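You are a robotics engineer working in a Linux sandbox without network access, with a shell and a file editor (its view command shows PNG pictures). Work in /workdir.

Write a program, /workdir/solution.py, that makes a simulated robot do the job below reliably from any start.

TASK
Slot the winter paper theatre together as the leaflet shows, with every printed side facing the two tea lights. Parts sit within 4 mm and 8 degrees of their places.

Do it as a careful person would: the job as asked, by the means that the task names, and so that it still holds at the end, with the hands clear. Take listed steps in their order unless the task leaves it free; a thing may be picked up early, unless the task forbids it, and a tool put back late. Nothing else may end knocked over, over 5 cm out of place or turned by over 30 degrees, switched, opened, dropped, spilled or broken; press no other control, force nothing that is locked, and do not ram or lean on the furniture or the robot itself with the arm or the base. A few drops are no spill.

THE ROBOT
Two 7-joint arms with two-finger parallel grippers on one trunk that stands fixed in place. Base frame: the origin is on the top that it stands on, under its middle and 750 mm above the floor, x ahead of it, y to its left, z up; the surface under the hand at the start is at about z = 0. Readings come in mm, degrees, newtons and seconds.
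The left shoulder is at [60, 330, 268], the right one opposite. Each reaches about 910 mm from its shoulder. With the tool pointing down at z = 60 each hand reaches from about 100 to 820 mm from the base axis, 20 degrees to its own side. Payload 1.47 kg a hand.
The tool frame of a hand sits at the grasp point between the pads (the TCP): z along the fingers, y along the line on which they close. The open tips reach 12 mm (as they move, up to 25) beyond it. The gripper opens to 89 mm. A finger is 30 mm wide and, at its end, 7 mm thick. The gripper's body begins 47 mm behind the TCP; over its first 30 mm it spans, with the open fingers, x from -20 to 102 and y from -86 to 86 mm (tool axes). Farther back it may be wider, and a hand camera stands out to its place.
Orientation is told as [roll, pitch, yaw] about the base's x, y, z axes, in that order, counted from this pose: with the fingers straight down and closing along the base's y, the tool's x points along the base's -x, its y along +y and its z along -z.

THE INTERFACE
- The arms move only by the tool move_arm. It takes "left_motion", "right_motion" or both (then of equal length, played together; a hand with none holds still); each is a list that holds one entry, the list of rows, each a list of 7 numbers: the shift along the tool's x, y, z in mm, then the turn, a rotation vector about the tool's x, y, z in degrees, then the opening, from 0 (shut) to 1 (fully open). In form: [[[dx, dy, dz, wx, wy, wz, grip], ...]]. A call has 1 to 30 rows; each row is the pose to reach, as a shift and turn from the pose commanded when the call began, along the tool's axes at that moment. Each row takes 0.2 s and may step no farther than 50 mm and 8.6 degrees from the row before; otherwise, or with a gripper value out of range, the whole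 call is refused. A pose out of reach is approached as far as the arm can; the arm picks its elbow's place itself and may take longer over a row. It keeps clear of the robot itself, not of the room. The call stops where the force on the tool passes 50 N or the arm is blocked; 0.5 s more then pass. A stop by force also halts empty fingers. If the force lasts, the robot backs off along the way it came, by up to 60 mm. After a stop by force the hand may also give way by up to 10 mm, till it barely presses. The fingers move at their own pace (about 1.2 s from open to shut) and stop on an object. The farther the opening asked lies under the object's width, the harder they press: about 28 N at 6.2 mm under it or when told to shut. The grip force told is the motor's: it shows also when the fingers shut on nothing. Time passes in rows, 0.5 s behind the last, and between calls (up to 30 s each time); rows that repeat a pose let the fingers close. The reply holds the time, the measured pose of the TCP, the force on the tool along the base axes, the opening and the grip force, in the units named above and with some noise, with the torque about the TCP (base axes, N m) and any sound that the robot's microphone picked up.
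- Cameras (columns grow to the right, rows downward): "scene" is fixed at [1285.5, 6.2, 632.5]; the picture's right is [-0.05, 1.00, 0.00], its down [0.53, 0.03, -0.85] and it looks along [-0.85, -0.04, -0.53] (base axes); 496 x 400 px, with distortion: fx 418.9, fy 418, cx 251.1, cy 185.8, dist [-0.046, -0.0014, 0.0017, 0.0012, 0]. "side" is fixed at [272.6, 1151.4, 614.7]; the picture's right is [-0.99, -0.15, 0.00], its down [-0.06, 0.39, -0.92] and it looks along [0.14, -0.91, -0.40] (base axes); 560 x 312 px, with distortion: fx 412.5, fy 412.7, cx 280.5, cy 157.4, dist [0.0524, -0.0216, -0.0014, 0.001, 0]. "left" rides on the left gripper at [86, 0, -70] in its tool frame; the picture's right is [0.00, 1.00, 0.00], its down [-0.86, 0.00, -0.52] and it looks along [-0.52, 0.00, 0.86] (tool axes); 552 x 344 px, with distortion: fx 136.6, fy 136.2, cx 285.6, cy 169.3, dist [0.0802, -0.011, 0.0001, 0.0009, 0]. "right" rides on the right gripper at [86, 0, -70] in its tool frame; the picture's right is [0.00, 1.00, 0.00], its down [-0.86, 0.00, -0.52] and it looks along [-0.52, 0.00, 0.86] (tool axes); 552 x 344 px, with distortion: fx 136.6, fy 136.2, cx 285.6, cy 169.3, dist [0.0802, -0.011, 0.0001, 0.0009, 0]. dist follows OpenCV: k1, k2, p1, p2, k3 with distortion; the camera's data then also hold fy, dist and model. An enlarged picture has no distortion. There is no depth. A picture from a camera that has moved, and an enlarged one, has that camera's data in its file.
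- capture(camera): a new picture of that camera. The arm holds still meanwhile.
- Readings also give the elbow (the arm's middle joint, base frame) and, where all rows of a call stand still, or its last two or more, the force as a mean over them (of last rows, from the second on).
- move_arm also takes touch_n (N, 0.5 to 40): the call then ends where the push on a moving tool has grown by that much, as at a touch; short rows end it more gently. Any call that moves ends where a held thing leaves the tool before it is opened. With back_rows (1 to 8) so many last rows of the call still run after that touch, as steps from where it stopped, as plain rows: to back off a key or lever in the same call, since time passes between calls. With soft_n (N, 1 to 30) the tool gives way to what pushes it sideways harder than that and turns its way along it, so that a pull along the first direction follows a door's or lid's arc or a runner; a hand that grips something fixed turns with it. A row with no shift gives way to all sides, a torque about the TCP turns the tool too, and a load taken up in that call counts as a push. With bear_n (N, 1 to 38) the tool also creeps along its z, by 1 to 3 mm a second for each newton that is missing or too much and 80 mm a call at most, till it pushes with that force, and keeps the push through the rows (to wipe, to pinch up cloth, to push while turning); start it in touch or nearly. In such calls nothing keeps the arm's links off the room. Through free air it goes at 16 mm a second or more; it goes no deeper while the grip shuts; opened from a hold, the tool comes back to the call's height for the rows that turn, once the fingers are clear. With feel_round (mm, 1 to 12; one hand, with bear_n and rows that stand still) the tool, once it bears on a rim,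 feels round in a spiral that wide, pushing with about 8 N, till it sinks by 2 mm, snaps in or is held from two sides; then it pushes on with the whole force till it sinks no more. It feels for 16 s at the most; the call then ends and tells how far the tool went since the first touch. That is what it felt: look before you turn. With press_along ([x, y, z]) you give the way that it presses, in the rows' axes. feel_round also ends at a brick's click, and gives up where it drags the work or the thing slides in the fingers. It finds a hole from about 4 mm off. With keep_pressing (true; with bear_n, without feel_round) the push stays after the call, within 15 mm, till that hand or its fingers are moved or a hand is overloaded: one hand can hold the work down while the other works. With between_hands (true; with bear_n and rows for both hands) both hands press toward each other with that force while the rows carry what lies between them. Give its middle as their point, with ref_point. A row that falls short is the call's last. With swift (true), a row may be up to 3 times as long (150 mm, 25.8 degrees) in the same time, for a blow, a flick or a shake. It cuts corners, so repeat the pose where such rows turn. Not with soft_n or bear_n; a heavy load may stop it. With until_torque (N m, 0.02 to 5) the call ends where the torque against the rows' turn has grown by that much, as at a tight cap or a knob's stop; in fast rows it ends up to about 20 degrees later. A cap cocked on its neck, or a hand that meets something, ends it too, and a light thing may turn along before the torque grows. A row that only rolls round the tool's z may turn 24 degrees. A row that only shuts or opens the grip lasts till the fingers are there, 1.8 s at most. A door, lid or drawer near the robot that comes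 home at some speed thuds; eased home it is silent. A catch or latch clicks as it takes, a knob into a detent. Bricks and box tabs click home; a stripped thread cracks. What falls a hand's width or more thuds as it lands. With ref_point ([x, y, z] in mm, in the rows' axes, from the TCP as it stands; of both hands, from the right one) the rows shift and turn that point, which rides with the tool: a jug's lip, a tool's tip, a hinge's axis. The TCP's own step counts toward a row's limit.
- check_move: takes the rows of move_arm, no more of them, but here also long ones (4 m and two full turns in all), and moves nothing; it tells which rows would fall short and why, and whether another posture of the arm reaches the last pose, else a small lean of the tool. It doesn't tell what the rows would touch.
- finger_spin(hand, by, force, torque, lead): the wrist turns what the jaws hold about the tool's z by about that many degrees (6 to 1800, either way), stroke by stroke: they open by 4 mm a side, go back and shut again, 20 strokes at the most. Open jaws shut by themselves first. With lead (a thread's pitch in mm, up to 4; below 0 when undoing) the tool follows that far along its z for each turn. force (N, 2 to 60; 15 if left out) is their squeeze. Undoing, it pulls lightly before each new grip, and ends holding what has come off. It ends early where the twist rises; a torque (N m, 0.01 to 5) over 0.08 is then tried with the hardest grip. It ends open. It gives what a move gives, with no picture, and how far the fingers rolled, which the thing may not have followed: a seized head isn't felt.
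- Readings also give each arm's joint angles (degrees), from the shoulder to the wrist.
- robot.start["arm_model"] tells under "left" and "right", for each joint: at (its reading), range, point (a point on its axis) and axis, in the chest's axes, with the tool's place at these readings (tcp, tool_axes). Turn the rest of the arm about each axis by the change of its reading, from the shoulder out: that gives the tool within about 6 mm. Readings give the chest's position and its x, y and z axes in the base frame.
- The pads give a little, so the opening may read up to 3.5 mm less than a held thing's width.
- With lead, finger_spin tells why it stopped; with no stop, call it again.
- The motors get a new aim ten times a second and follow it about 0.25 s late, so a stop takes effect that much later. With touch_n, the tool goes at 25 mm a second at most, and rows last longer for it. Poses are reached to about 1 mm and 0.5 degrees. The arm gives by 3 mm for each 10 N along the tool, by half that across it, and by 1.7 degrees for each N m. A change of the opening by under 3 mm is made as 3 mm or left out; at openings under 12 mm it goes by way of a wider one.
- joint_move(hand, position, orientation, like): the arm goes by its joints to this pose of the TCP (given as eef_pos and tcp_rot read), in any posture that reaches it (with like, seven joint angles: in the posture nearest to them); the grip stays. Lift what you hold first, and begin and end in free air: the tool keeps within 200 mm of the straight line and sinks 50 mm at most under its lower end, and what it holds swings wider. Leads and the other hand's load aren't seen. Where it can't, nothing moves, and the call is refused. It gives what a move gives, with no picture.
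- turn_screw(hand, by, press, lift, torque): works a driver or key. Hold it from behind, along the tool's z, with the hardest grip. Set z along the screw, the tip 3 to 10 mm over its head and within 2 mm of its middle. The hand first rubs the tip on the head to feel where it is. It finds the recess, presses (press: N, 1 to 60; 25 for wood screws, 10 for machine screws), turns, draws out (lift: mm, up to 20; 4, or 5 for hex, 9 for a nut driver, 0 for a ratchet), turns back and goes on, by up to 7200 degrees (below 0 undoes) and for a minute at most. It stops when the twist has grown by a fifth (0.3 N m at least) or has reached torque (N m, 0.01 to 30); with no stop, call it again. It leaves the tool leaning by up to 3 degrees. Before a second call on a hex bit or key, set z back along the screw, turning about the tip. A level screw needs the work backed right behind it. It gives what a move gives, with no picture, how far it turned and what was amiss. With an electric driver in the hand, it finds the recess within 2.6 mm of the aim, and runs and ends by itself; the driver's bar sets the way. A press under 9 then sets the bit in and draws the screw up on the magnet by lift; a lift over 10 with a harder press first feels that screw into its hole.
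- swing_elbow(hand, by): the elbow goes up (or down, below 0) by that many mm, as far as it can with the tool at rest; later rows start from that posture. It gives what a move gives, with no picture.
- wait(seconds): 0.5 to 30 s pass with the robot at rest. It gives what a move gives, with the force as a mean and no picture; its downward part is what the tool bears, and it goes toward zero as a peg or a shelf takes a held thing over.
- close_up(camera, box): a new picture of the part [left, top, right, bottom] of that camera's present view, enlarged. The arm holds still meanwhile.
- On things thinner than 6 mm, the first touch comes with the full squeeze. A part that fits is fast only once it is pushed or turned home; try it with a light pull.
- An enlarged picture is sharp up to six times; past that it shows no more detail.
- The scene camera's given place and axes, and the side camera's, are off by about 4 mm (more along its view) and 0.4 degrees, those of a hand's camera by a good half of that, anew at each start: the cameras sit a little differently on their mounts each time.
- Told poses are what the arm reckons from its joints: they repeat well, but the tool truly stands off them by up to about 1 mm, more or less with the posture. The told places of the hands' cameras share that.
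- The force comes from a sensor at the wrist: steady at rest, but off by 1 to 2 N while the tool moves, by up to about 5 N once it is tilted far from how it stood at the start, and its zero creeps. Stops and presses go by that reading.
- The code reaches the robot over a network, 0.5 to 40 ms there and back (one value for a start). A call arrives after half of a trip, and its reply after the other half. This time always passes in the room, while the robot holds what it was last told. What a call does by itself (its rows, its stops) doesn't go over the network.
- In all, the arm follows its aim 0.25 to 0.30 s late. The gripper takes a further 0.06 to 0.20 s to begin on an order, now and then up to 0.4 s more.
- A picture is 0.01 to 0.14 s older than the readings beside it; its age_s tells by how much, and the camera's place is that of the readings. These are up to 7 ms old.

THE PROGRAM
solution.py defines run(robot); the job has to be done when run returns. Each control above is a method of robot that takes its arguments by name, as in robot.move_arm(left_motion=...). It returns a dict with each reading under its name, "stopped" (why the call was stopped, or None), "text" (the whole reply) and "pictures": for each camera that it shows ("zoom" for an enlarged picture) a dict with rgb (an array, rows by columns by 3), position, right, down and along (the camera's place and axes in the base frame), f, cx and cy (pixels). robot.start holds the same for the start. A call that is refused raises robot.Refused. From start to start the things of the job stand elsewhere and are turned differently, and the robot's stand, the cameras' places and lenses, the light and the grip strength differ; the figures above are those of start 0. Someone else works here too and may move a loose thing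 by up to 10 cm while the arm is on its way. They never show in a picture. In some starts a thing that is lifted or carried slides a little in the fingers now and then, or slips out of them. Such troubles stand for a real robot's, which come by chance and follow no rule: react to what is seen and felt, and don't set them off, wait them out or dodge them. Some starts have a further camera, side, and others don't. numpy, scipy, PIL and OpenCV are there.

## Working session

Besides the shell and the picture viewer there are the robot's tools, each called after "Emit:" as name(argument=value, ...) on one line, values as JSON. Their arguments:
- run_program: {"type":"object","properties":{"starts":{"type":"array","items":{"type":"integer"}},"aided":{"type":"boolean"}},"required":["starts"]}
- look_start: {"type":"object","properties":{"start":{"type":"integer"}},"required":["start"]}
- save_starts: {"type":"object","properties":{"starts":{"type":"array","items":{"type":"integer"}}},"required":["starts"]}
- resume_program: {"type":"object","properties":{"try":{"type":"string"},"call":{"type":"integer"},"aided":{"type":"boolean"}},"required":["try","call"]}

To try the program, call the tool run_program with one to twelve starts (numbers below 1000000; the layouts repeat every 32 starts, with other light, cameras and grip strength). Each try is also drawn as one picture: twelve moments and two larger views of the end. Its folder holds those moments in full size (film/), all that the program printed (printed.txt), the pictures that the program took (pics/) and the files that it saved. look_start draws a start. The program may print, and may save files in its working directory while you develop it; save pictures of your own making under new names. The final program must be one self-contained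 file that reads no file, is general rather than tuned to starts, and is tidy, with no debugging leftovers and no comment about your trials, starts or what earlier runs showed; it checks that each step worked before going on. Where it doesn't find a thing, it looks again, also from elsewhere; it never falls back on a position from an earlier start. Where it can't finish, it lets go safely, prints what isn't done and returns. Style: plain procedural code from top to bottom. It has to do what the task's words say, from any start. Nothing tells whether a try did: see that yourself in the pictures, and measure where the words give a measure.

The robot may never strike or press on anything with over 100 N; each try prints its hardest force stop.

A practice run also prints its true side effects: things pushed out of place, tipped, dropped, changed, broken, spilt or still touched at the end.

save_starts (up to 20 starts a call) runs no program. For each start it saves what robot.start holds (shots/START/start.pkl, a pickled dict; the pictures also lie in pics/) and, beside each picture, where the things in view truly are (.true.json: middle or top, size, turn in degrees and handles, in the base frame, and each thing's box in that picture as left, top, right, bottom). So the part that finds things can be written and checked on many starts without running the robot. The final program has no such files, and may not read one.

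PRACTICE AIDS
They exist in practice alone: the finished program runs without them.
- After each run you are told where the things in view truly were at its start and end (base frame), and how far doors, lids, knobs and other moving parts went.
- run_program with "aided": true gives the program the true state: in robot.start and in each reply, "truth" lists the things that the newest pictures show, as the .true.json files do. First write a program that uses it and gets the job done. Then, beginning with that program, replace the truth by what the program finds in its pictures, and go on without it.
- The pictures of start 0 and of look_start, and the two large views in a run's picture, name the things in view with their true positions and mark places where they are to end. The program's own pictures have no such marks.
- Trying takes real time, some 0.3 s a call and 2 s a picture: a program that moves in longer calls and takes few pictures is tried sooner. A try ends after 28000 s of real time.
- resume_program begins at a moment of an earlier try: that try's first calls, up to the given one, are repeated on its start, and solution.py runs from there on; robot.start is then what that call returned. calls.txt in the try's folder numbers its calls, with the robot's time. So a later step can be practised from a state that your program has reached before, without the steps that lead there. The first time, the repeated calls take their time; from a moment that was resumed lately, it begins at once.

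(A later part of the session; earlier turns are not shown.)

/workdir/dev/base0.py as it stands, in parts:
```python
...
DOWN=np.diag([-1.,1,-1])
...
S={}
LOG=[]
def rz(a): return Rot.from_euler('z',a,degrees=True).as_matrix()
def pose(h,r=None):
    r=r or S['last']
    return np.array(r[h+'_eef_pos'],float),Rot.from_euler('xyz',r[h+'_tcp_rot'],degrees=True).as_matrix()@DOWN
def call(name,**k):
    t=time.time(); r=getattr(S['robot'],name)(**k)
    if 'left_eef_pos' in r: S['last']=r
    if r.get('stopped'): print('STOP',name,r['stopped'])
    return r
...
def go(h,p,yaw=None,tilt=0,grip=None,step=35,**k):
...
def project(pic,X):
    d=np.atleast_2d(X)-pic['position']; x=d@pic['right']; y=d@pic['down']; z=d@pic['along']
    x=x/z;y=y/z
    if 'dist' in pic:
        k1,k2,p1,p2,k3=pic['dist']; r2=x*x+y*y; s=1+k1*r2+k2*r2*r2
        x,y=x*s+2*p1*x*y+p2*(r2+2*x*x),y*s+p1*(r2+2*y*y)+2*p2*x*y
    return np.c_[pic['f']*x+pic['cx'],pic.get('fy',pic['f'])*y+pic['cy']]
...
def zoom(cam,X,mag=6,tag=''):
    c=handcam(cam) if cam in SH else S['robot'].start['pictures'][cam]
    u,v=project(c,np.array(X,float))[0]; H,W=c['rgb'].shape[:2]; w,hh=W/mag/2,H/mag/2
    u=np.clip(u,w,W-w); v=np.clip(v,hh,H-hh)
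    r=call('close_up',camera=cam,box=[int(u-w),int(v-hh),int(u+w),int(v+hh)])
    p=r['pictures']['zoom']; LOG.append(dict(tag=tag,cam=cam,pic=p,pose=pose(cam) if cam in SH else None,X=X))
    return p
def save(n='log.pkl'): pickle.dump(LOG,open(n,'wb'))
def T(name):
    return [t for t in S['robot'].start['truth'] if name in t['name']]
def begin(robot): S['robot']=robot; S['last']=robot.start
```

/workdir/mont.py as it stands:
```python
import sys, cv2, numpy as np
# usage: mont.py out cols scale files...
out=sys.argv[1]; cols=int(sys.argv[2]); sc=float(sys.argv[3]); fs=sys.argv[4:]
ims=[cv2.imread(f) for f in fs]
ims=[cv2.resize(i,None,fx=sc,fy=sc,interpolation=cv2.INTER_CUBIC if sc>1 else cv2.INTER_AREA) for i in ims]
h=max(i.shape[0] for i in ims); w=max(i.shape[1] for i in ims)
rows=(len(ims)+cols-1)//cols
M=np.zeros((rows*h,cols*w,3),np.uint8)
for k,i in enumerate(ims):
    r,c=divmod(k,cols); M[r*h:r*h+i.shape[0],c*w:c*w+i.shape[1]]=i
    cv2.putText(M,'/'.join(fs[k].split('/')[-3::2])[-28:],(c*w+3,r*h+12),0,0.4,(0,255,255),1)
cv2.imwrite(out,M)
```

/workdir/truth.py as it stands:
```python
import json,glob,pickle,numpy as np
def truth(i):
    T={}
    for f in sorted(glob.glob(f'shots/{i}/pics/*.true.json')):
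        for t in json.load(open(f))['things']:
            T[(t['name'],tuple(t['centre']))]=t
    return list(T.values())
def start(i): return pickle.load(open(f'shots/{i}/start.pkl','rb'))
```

View /workdir/v/a.png

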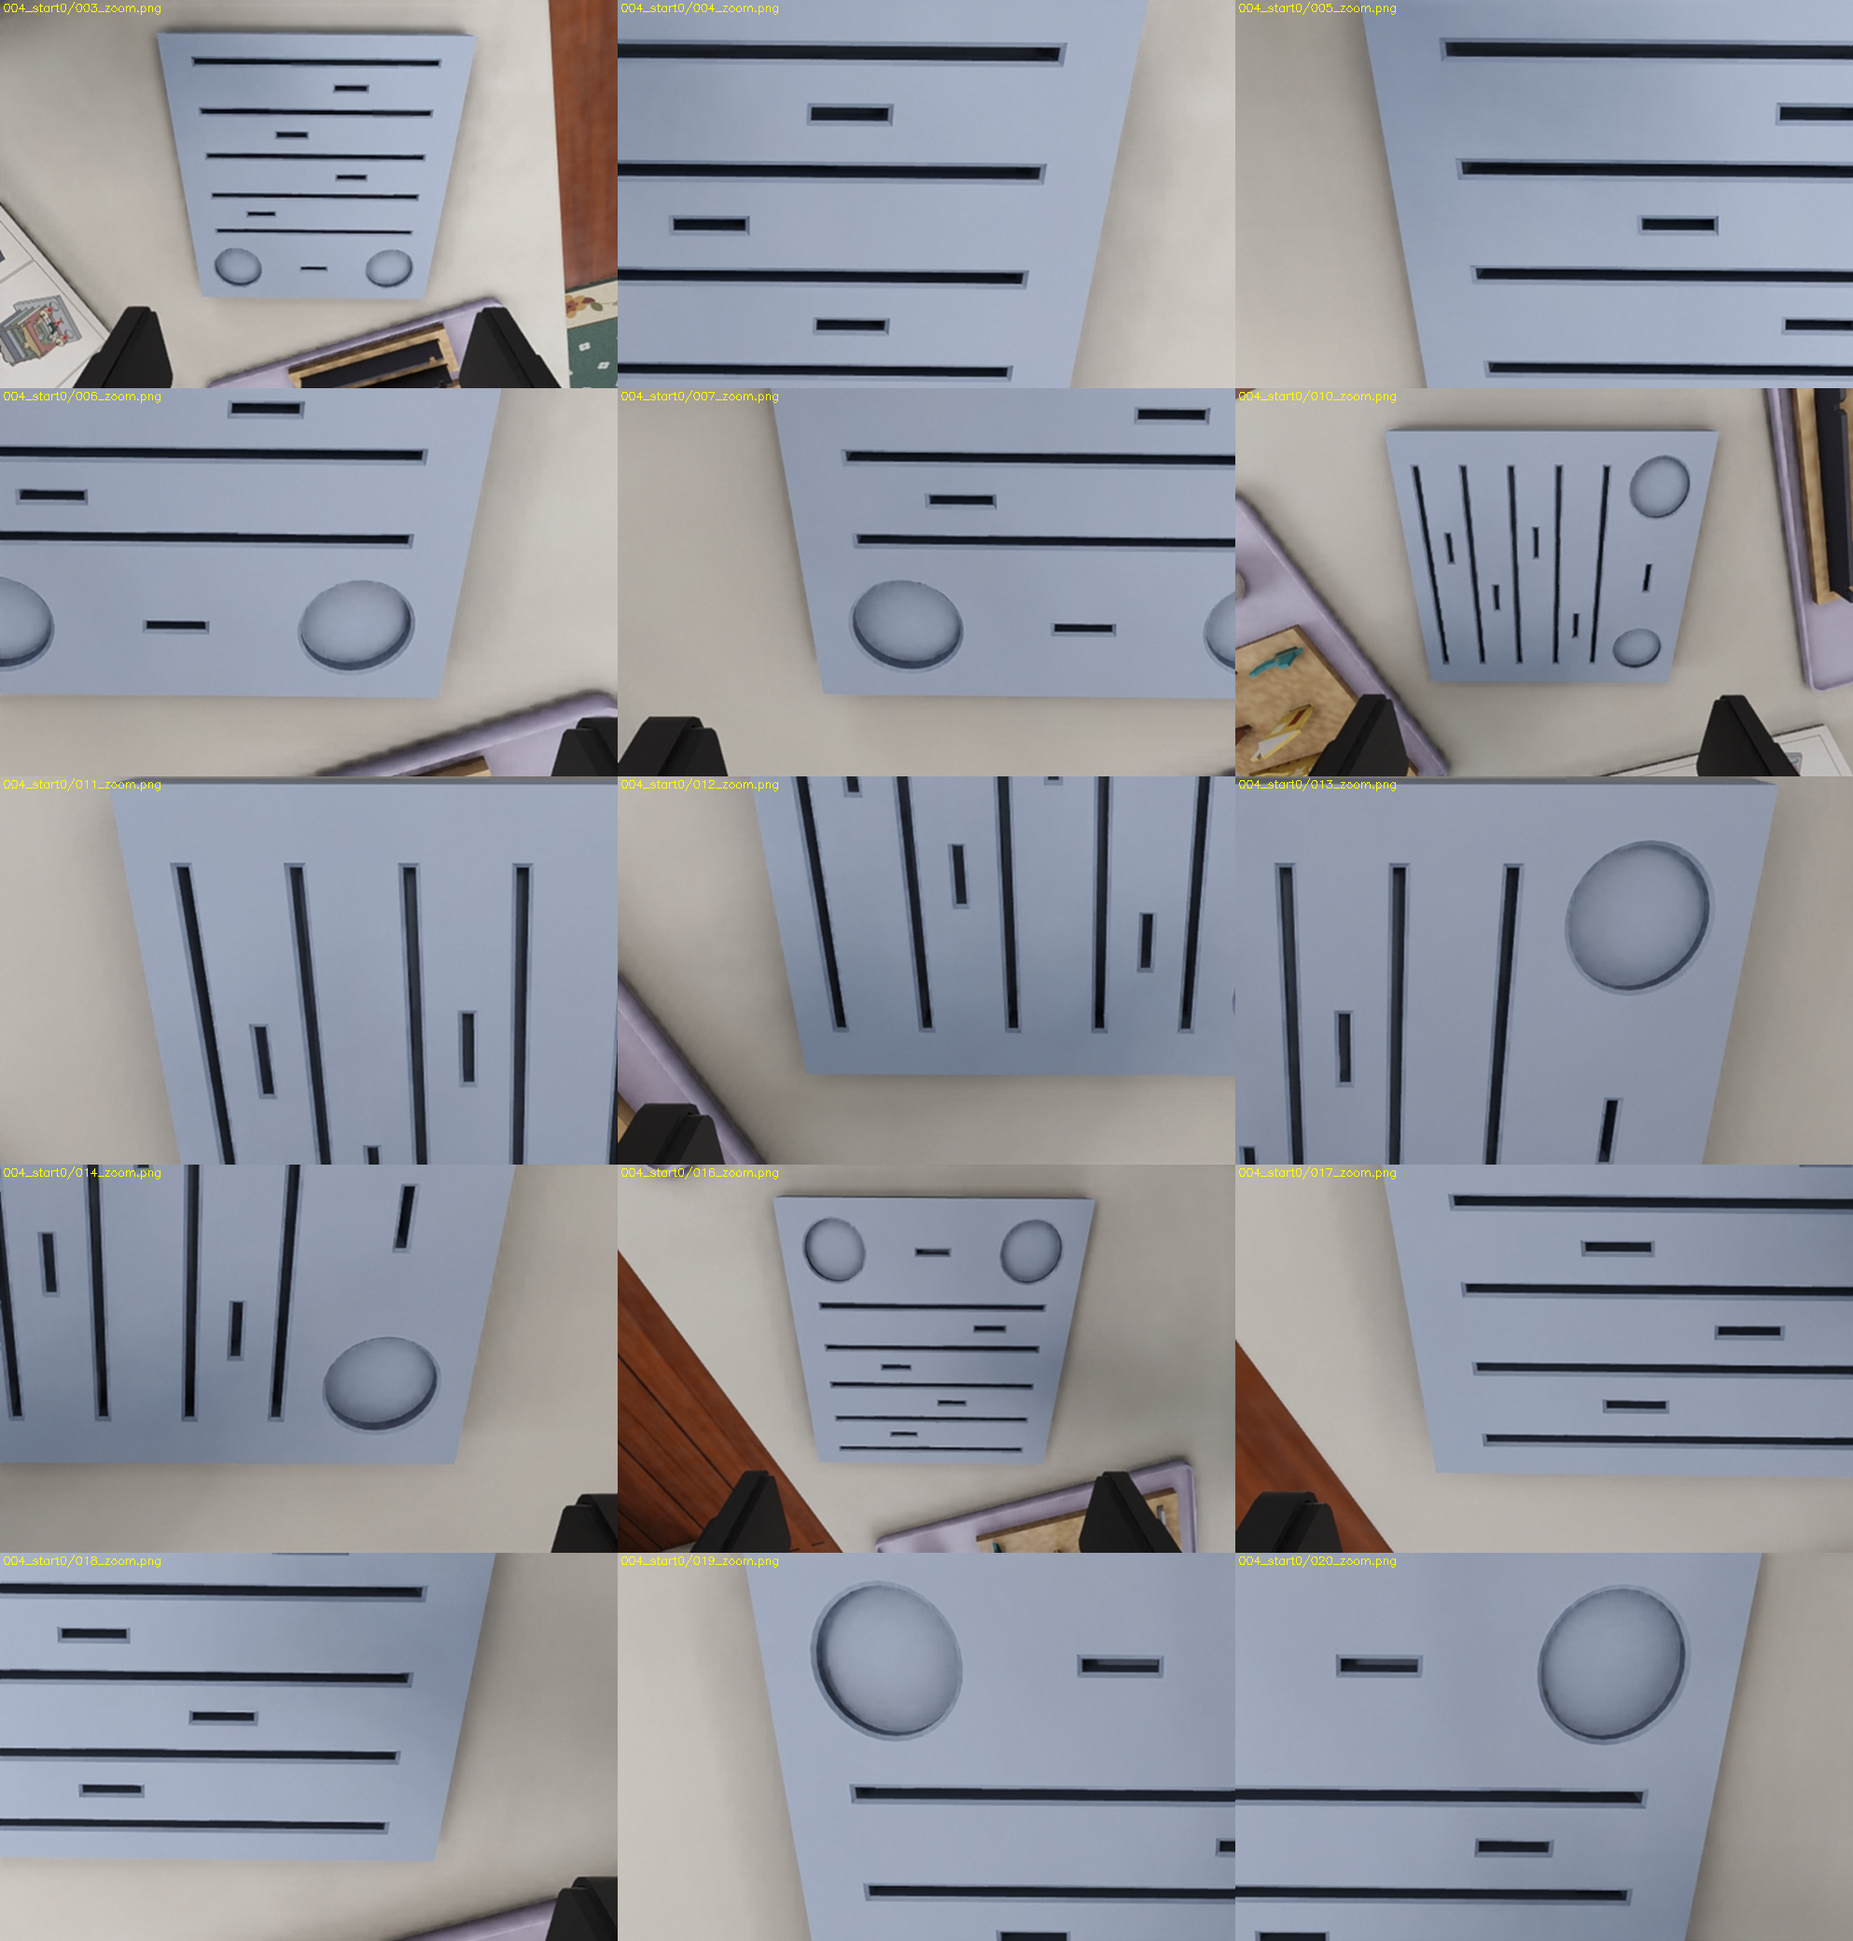

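View /workdir/v/b.png

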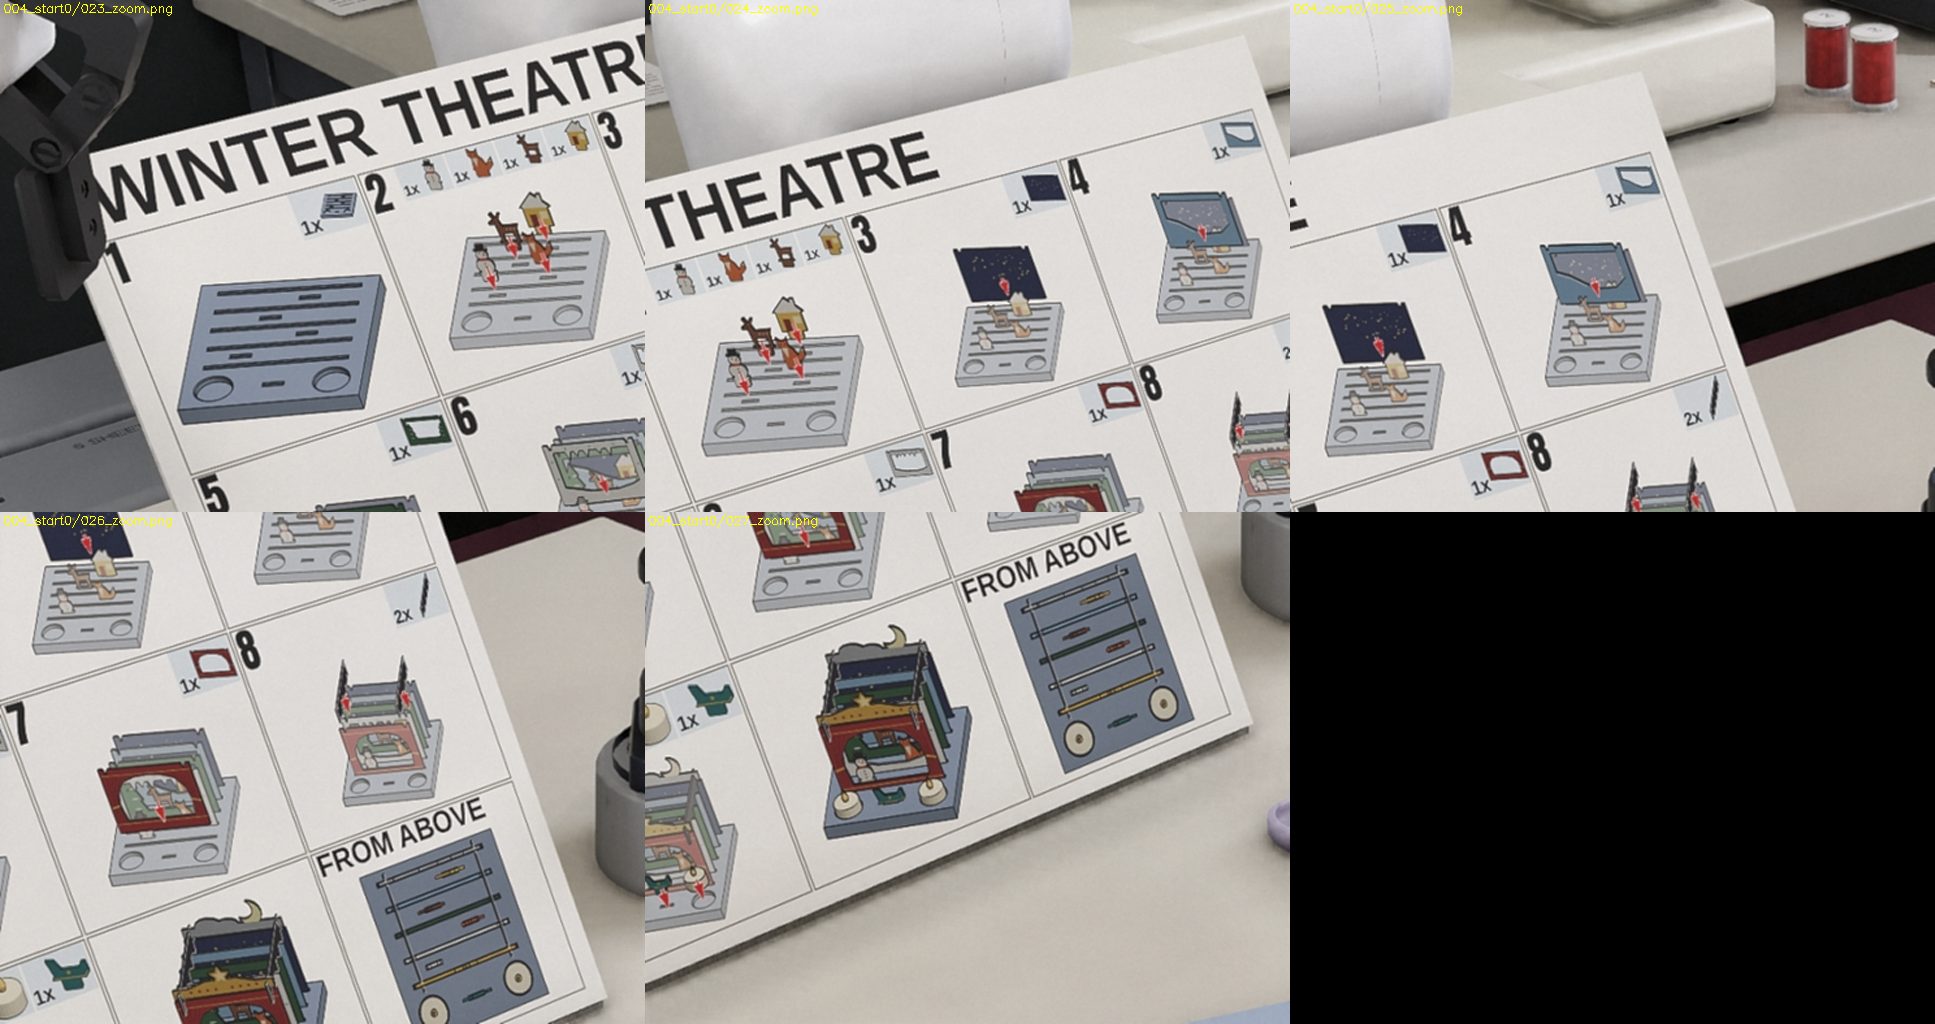

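```bash
cd /workdir; cat > dev/an.py <<'EOF'
import sys; sys.path.insert(0,'/workdir/dev')
from base0 import *
def ortho(pic,O,U,V,ur,vr,res=0.2):
    """picture resampled on the plane O+u U+v V; v up"""
    us=np.arange(ur[0],ur[1],res)+res/2; vs=np.arange(vr[1],vr[0],-res)-res/2
    uu,vv=np.meshgrid(us,vs); X=np.array(O)+uu[...,None]*np.array(U)+vv[...,None]*np.array(V)
    p=project(pic,X.reshape(-1,3)).reshape(*uu.shape,2).astype(np.float32)
    im=cv2.remap(pic['rgb'],p[...,0],p[...,1],cv2.INTER_CUBIC)
    H,W=pic['rgb'].shape[:2]
    ok=(p[...,0]>1)&(p[...,0]<W-2)&(p[...,1]>1)&(p[...,1]<H-2)
    return im,ok
def grid(im,ur,vr,res,step=10):
    im=im.copy(); o=im.copy()
    for u in range(int(np.ceil(ur[0]/step))*step,int(ur[1]),step):
        x=int((u-ur[0])/res); cv2.line(o,(x,0),(x,im.shape[0]),(0,255,0),1); cv2.putText(im,str(u),(x+2,10),0,0.35,(255,0,0),1); cv2.putText(o,str(u),(x+2,10),0,0.35,(255,0,0),1)
    for v in range(int(np.ceil(vr[0]/step))*step,int(vr[1]),step):
        y=int((vr[1]-v)/res); cv2.line(o,(0,y),(im.shape[1],y),(0,255,0),1); cv2.putText(im,str(v),(2,y-2),0,0.35,(255,0,0),1); cv2.putText(o,str(v),(2,y-2),0,0.35,(255,0,0),1)
    return cv2.addWeighted(im,0.7,o,0.3,0)
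def wr(n,im): cv2.imwrite('/workdir/v/'+n,im[...,::-1])
EOF
python3 - <<'EOF'
import sys; sys.path.insert(0,'/workdir/dev')
from an import *
L=pickle.load(open('runs/004_start0/log.pkl','rb'))
R=rz(24); O=[468,-37,18]
for g in range(3):
    acc=0;w=0
    for l in L[g*5+1:g*5+5]:
        im,ok=ortho(l['pic'],O,R[:,0],R[:,1],(-105,105),(-110,110),0.1)
        acc=acc+im*ok[...,None].astype(float); w=w+ok
    im=(acc/np.maximum(w,1)[...,None]).astype(np.uint8)
    gr=im.astype(float).mean(2); m=((gr<85)&(w>0)).astype(np.uint8)
    n,lab,st,ce=cv2.connectedComponentsWithStats(m)
    print('view',g)
    for i in range(1,n):
        if st[i,4]>3000: 
            ys,xs=np.nonzero(lab==i); r=cv2.minAreaRect(np.c_[xs,ys].astype(np.float32))
            print('  ',np.round([-105+ce[i,0]*.1,110-ce[i,1]*.1],2),np.round(np.array(r[1])*.1,2),round(r[2],2))
    if g==1: wr('a.png',grid(cv2.resize(im,None,fx=.5,fy=.5,interpolation=cv2.INTER_AREA),(-105,105),(-110,110),.2))
print(L[1]['pic'].keys())
EOF
cat dev/base0.py - > solution.py <<'EOF'
def aim(h,X,yaw,dist,tilt=0):
    R=rz(yaw)@DOWN@Rot.from_euler('y',tilt,degrees=True).as_matrix()
    cam=np.array(X)-dist*(R@[-0.5158,0,0.8568])
    return go(h,cam-R@[86,0,-70],yaw,tilt)
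def run(robot):
    begin(robot)
    c=np.array(T('cottage')[0]['centre']); y=T('cottage')[0]['yaw']; F=rz(y)
    o=c+F@[35,0,0]; o[2]=15
    go('left',[500,300,300])
    r=aim('left',o,y,280); zoom('left',o,2.5,'figtop')
    for d in ([45,45],[-45,45],[45,-45],[-45,-45]): zoom('left',o+F@[*d,0],6,'figtop')
    for yy in (y+90,y-90):
      for t in ('cottage','deer','fox','snowman','sleigh','star'):
        X=np.array(T(t)[0]['centre'])
        r=aim('left',X,yy,190,-15); zoom('left',X,6 if t!='star' else 3.5,t)
      X=X+F@[0,35,0]
      r=aim('left',X,yy,190,-15); zoom('left',X,3.5,'moon')
    go('left',[500,300,300])
    c=np.array(T('curtain')[0]['centre']); y=T('curtain')[0]['yaw']; F=rz(y)
    o=c+F@[0,-2.5,0]; o[2]=60
    for yy in (y+180,y+90,y,y-90):
        r=aim('right',o,yy,300); zoom('right',o,2.2,'pan')
    o=c+F@[135,-2.5,0]; o[2]=20
    for yy in (y-90,y+180):
        r=aim('right',o,yy,240); zoom('right',o,3.5,'comb')
    save()
EOF
```

```text
view 0
   [ 1.99 85.86] [148.81   3.35] 0.16
   [24.24 70.94] [20.3  3.2] 0.0
   [ 2.13 56.21] [148.61   3.32] 0.22
   [-13.32  41.44] [ 3.1 20.1] 90.0
   [ 2.51 26.58] [148.6    3.31] 0.23
   [27.91 11.69] [20.21  3.14] 0.38
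   [ 1.93 -2.99] [148.51   3.29] 0.3
   [-37.22 -17.53] [20.22  3.32] 0.33
   [  1.25 -32.51] [148.52   3.47] 0.33
   [ 68.47 -78.06] [20.25 36.95] 64.77
   [-61.74 -78.58] [36.78 20.52] 10.72
   [  1.96 -67.01] [ 3.2 20.1] 90.0
view 1
   [ 0.78 81.71] [148.71   3.71] 0.12
   [23.53 66.85] [20.12  3.24] 0.29
   [ 0.51 52.14] [148.81   3.53] 0.19
   [-14.02  37.39] [ 3.3 20.3] 90.0
   [ 0.46 22.54] [148.89   3.56] 0.31
   [27.34  7.62] [ 3.2 20.2] 90.0
   [ 0.15 -7.09] [149.42   4.19] 0.58
   [-38.12 -21.72] [ 3.4 20.4] 90.0
   [  0.69 -36.73] [148.9    3.58] 0.32
   [-71.68 -75.15] [37.   20.86] 71.52
   [ 54.76 -82.68] [37.01 18.11] 30.96
   [  1.1  -71.32] [20.22  3.38] 0.44
view 2
   [-2.62 82.81] [148.62   3.24] 0.43
   [19.36 67.8 ] [20.21  3.2 ] 0.44
   [-2.88 53.17] [148.7    3.31] 0.43
   [-18.27  38.47] [ 3.2 20.2] 90.0
   [-3.58 23.55] [148.71   3.61] 0.3
   [23.02  8.57] [20.21  3.13] 0.3
   [-3.43 -6.07] [148.72   3.41] 0.35
   [-42.13 -20.62] [ 3.3 20.4] 90.0
   [ -3.61 -35.64] [148.62   3.34] 0.34
   [-70.37 -61.04] [26.28 37.21] 67.12
   [ 70.71 -63.14] [35.45 14.08] 46.6
   [ -2.79 -70.23] [ 3.2 20.2] 90.0
dict_keys(['position', 'right', 'down', 'along', 'f', 'cx', 'cy', 'age_s', 'rgb'])
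```

Emit:
run_program(starts=[1], aided=true)

```text
start 1: the program ran to its end; ended at 57 s after 51 calls; force stops 0; side effects: none; picture: runs/005_start1/film.png
truly, at the start (base frame, mm): theatre stage middle [575.0, -13.0, 9.0], turned -14.0 degrees; curtain panel middle [561.0, -358.0, 61.0], turned 89.0 degrees; icicle panel middle [643.0, -358.0, 61.0], turned 89.0 degrees; forest panel middle [523.0, -357.0, 61.0], turned 89.0 degrees; hill panel middle [603.0, -358.0, 61.0], turned 89.0 degrees; night sky panel middle [483.0, -357.0, 61.0], turned 89.0 degrees; card cottage middle [505.0, 238.0, 37.0], turned 92.0 degrees; card deer middle [503.0, 306.0, 34.0], turned 92.0 degrees; card fox middle [559.0, 278.0, 29.0], turned 92.0 degrees; card snowman middle [557.0, 340.0, 34.0], turned 92.0 degrees; card sleigh middle [561.0, 211.0, 23.0], turned 92.0 degrees; notched comb middle [564.0, -241.0, 20.0], turned 179.0 degrees; battery tea light middle [467.0, 402.0, 23.0], turned 65.0 degrees; notched comb middle [565.0, -204.0, 20.0], turned 179.0 degrees; battery tea light middle [650.0, 282.0, 23.0], turned 46.0 degrees; star crest middle [449.0, 271.0, 28.0], turned 92.0 degrees
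truly, at the end (base frame, mm): theatre stage middle [575.0, -13.0, 9.0], turned -14.0 degrees; curtain panel middle [561.0, -358.0, 61.0], turned 89.0 degrees; icicle panel middle [643.0, -358.0, 61.0], turned 89.0 degrees; forest panel middle [523.0, -357.0, 61.0], turned 89.0 degrees; hill panel middle [603.0, -358.0, 61.0], turned 89.0 degrees; night sky panel middle [483.0, -357.0, 61.0], turned 89.0 degrees; card cottage middle [505.0, 238.0, 37.0], turned 92.0 degrees; card deer middle [503.0, 306.0, 34.0], turned 92.0 degrees; card fox middle [559.0, 278.0, 29.0], turned 92.0 degrees; card snowman middle [557.0, 340.0, 34.0], turned 92.0 degrees; card sleigh middle [561.0, 211.0, 23.0], turned 92.0 degrees; notched comb middle [564.0, -241.0, 20.0], turned 179.0 degrees; battery tea light middle [467.0, 402.0, 23.0], turned 65.0 degrees; notched comb middle [565.0, -204.0, 20.0], turned 179.0 degrees; battery tea light middle [650.0, 282.0, 23.0], turned 46.0 degrees; star crest middle [449.0, 271.0, 28.0], turned 92.0 degrees
```

View /workdir/v/a.png

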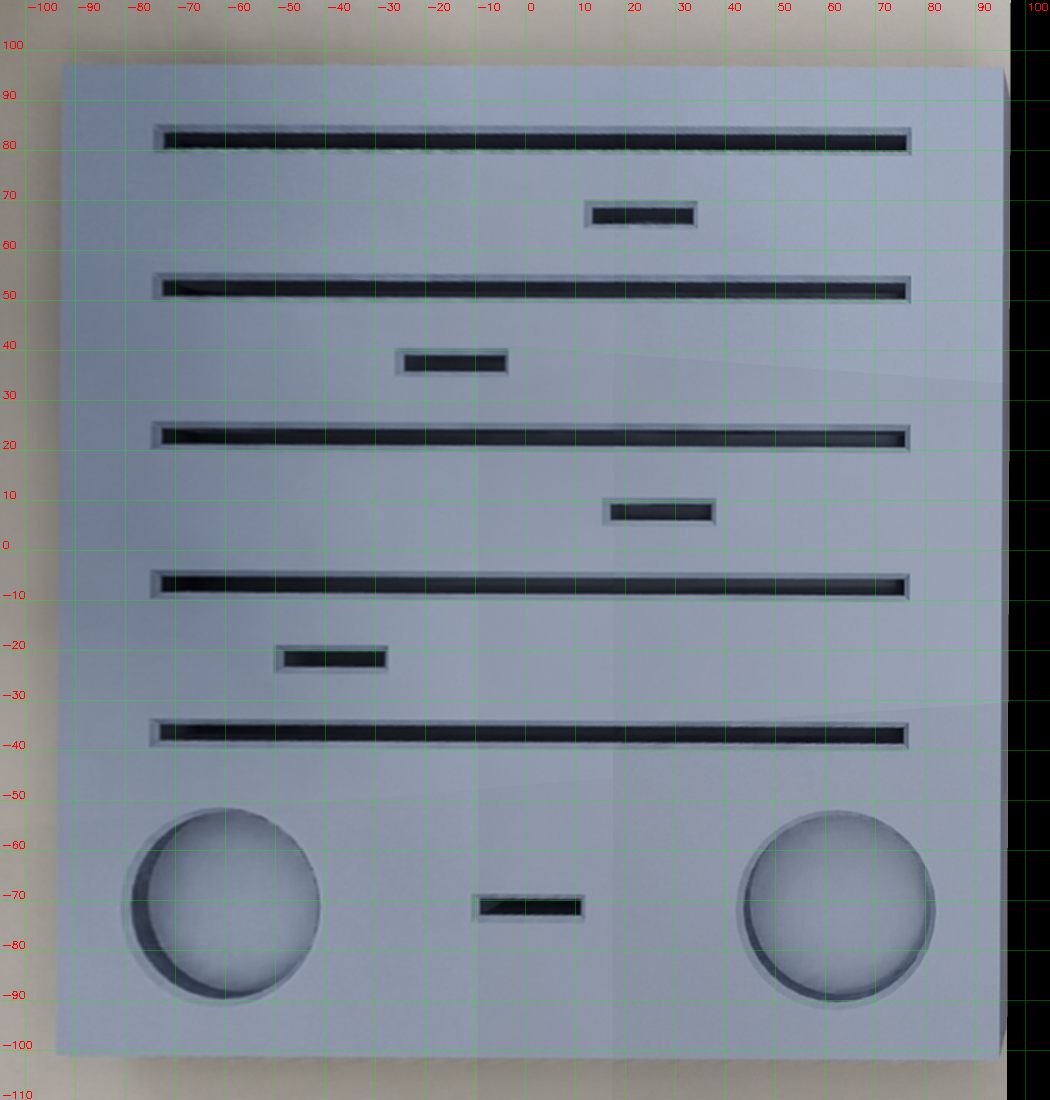

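```bash
cd /workdir; P=runs/005_start1/pics; python3 mont.py v/a.png 4 0.9 $(ls $P/*zoom.png | head -19);  python3 mont.py v/b.png 3 1.2 $(ls $P/*zoom.png | tail -6)
```

```text
(no output)
```

View /workdir/v/a.png

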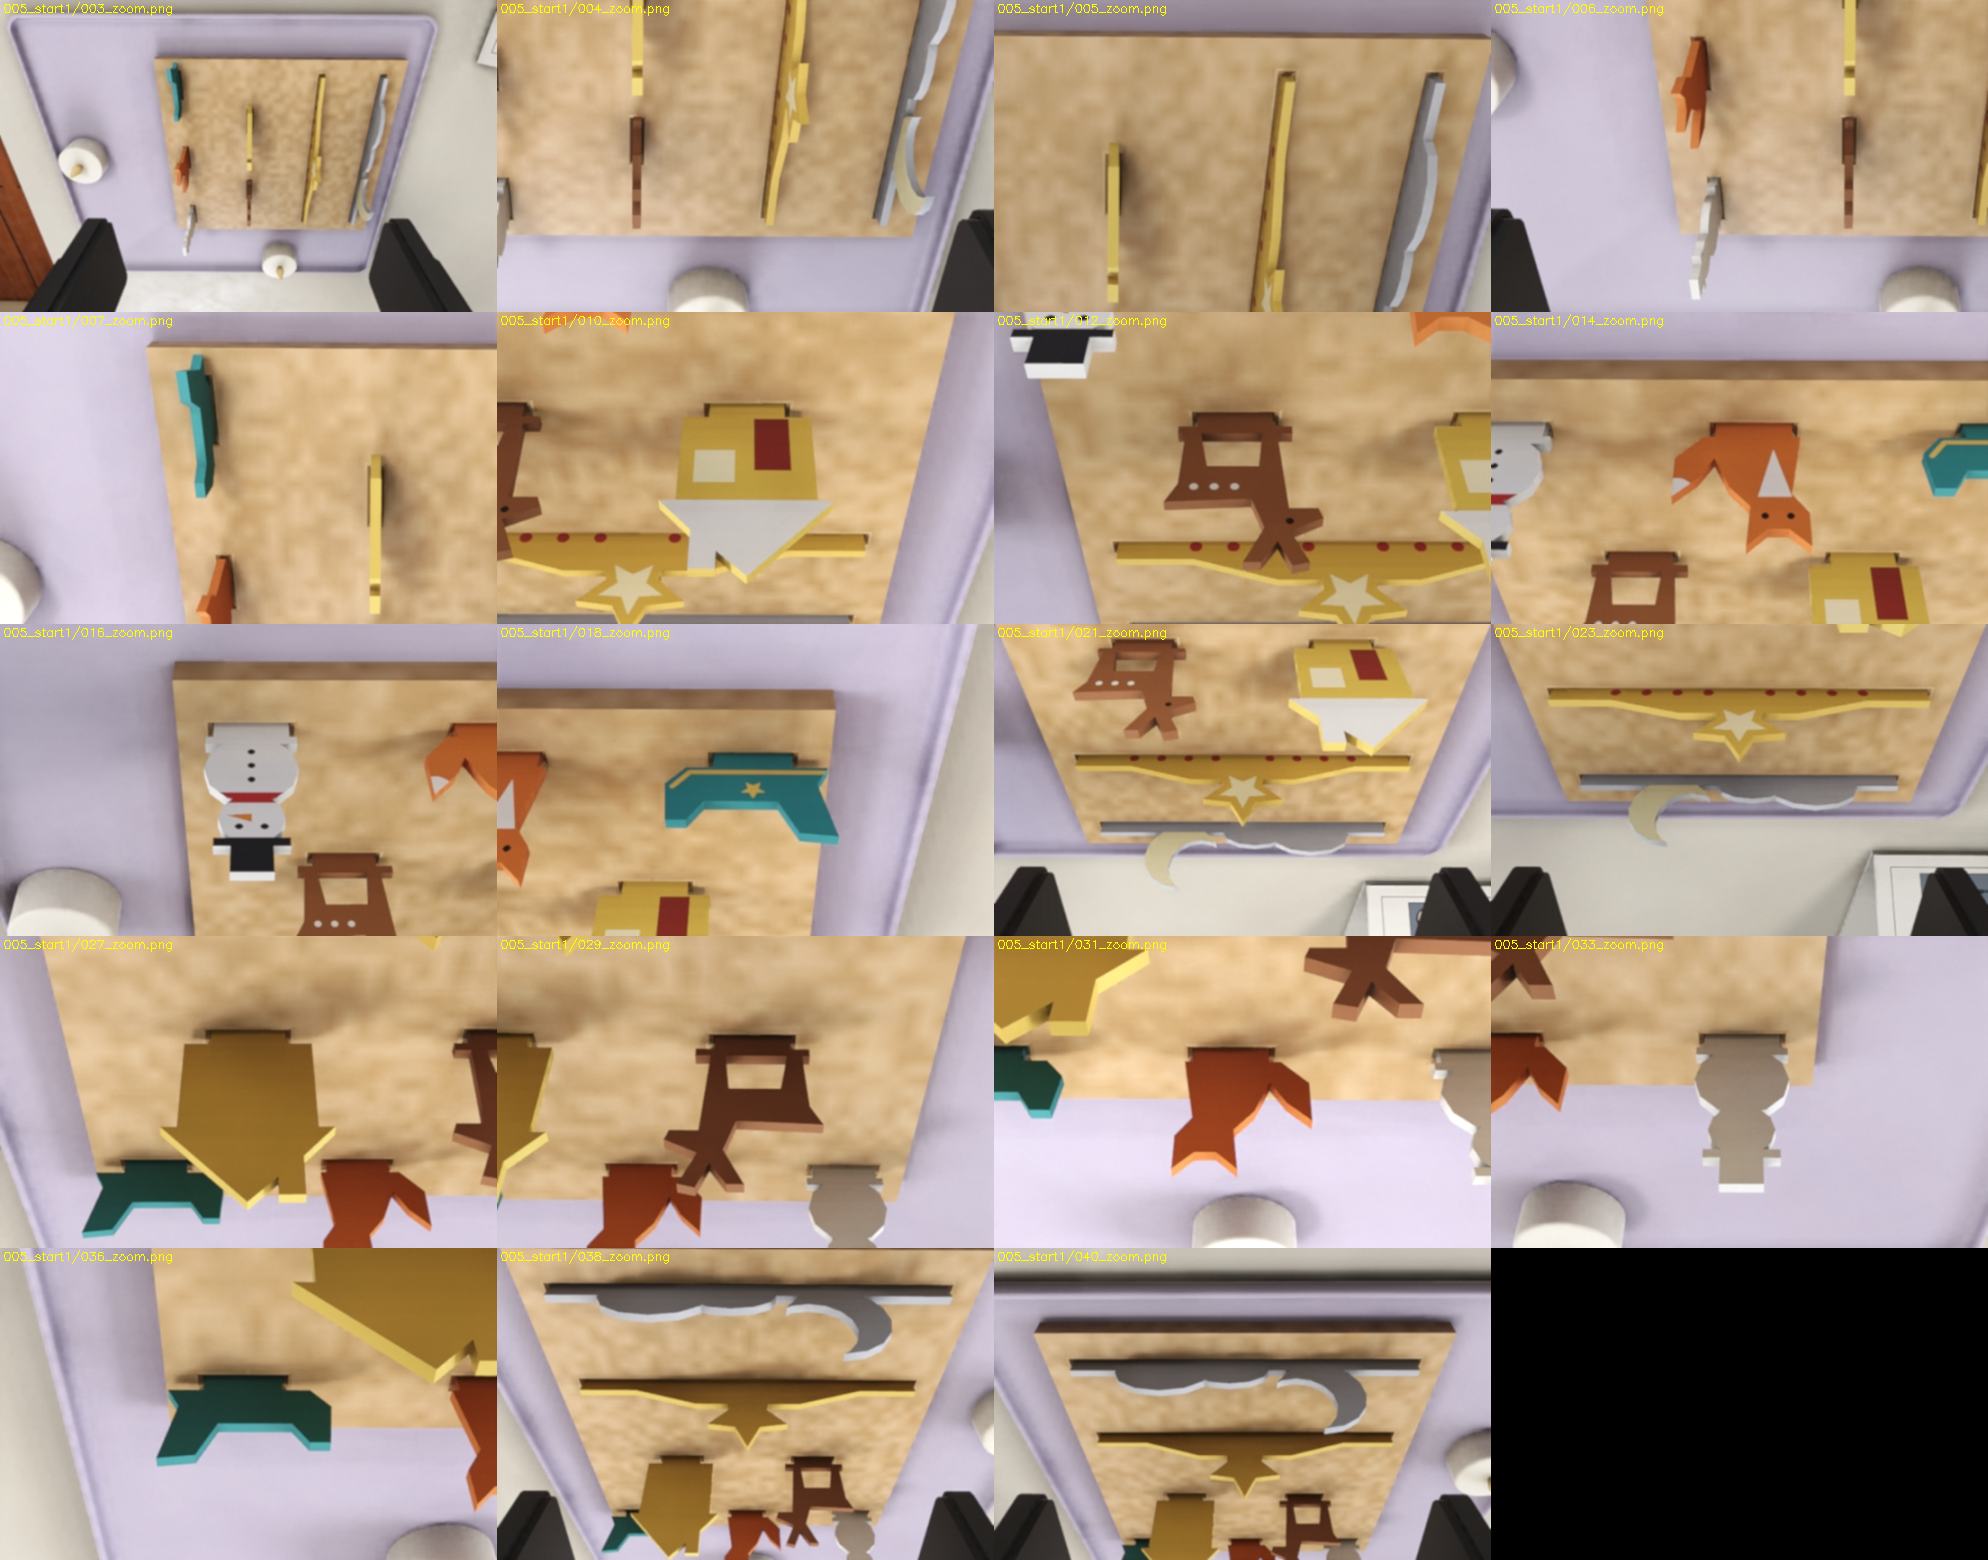

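View /workdir/v/b.png

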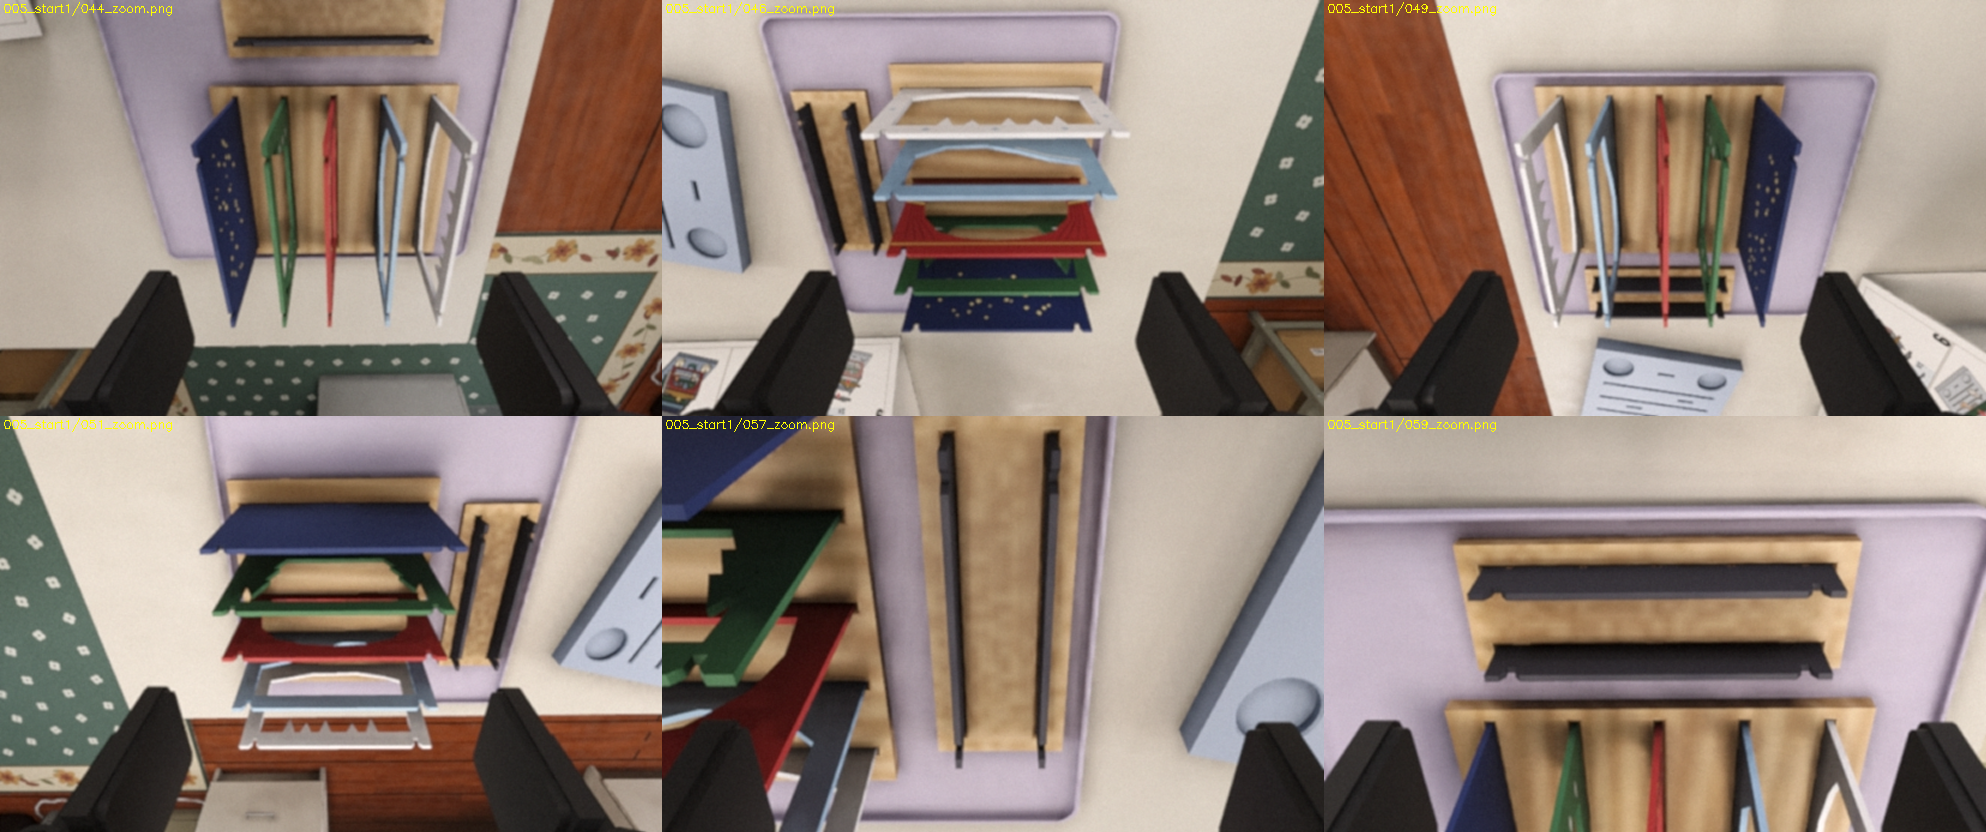

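```bash
cd /workdir
cat dev/base0.py - > solution.py <<'EOF'
def show(h,tag,yaws=(90,),mag=4.5,dz=30):
    p=np.array([640,120 if h=='left' else -120,340])
    for y in yaws:
        go(h,p,y); zoom('scene',p-[0,0,dz],mag,tag); LOG[-1]['pose']=pose(h); LOG[-1]['w']=S['last'][h+'_grip_width']
def hold(h,g,n=3):
    S[h+'g']=g
    return call('move_arm',**{h+'_motion':[[[0,0,0,0,0,0,g]]*n]})
def rd(h,r): return [r[h+k] for k in('_eef_pos','_wrist_force','_grip_width','_finger_force')]
def visit(h,X,yaw,ztip,tag,mag=4.5,dz=30):
    p=np.array([X[0],X[1],ztip+24.])
    go(h,[X[0],X[1],300],yaw,grip=0.25); go(h,p+[0,0,40]); go(h,p,step=10); go(h,p); r=hold(h,0,6); print(tag,'grip',rd(h,r))
    r=go(h,p+[0,0,6],step=2);print('  lift',rd(h,r)); r=go(h,p+[0,0,20],step=5);print('  lift',rd(h,r))
    r=call('capture',camera=h); LOG.append(dict(tag=tag+'_hand',pic=r['pictures'][h],pose=pose(h)))
    zoom(h,pose(h)[0]-[0,0,40],3,tag+'_hz')
    go(h,[X[0],X[1],340])
    show(h,tag,mag=mag,dz=dz)
    go(h,[X[0],X[1],340],yaw); go(h,p+[0,0,18]); go(h,p+[0,0,16]); r=go(h,p-[0,0,2],step=2,touch_n=5); print('  put',p,rd(h,r))
    hold(h,0.25,3); go(h,[X[0],X[1],300])
def run(robot):
    begin(robot)
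    go('left',[450,350,330]); go('right',[500,-300,330])
    for g in (1,0.5,0.25,0):
        hold('right',g,7); show('right','grip%s'%g,(0,),3.2,-50)
    show('right','gripside',(90,270),2.2,-90)
    show('right','gripfront',(180,),2.2,-90)
    hold('right',0.25)
    t=T('icicle')[0]; visit('right',t['centre'],t['yaw']+180,100,'icicle',3.5,65)
    t=T('night')[0]; visit('right',t['centre'],t['yaw']+180,100,'sky',3.5,65)
    t=max(T('comb'),key=lambda t:t['centre'][1]); visit('right',t['centre'],t['yaw'],20,'comb')
    go('right',[450,-400,330])
    for n,z in (('cottage',40),('deer',35),('fox',30),('snowman',40),('sleigh',22),('star',22)):
        t=T(n)[0]; visit('left',t['centre'],t['yaw'],z,n,6 if n!='star' else 4.5)
    visit('left',np.array(t['centre'])+rz(t['yaw'])@[0,40,0],t['yaw'],20,'moon')
    save()
EOF
```

```text
(no output)
```

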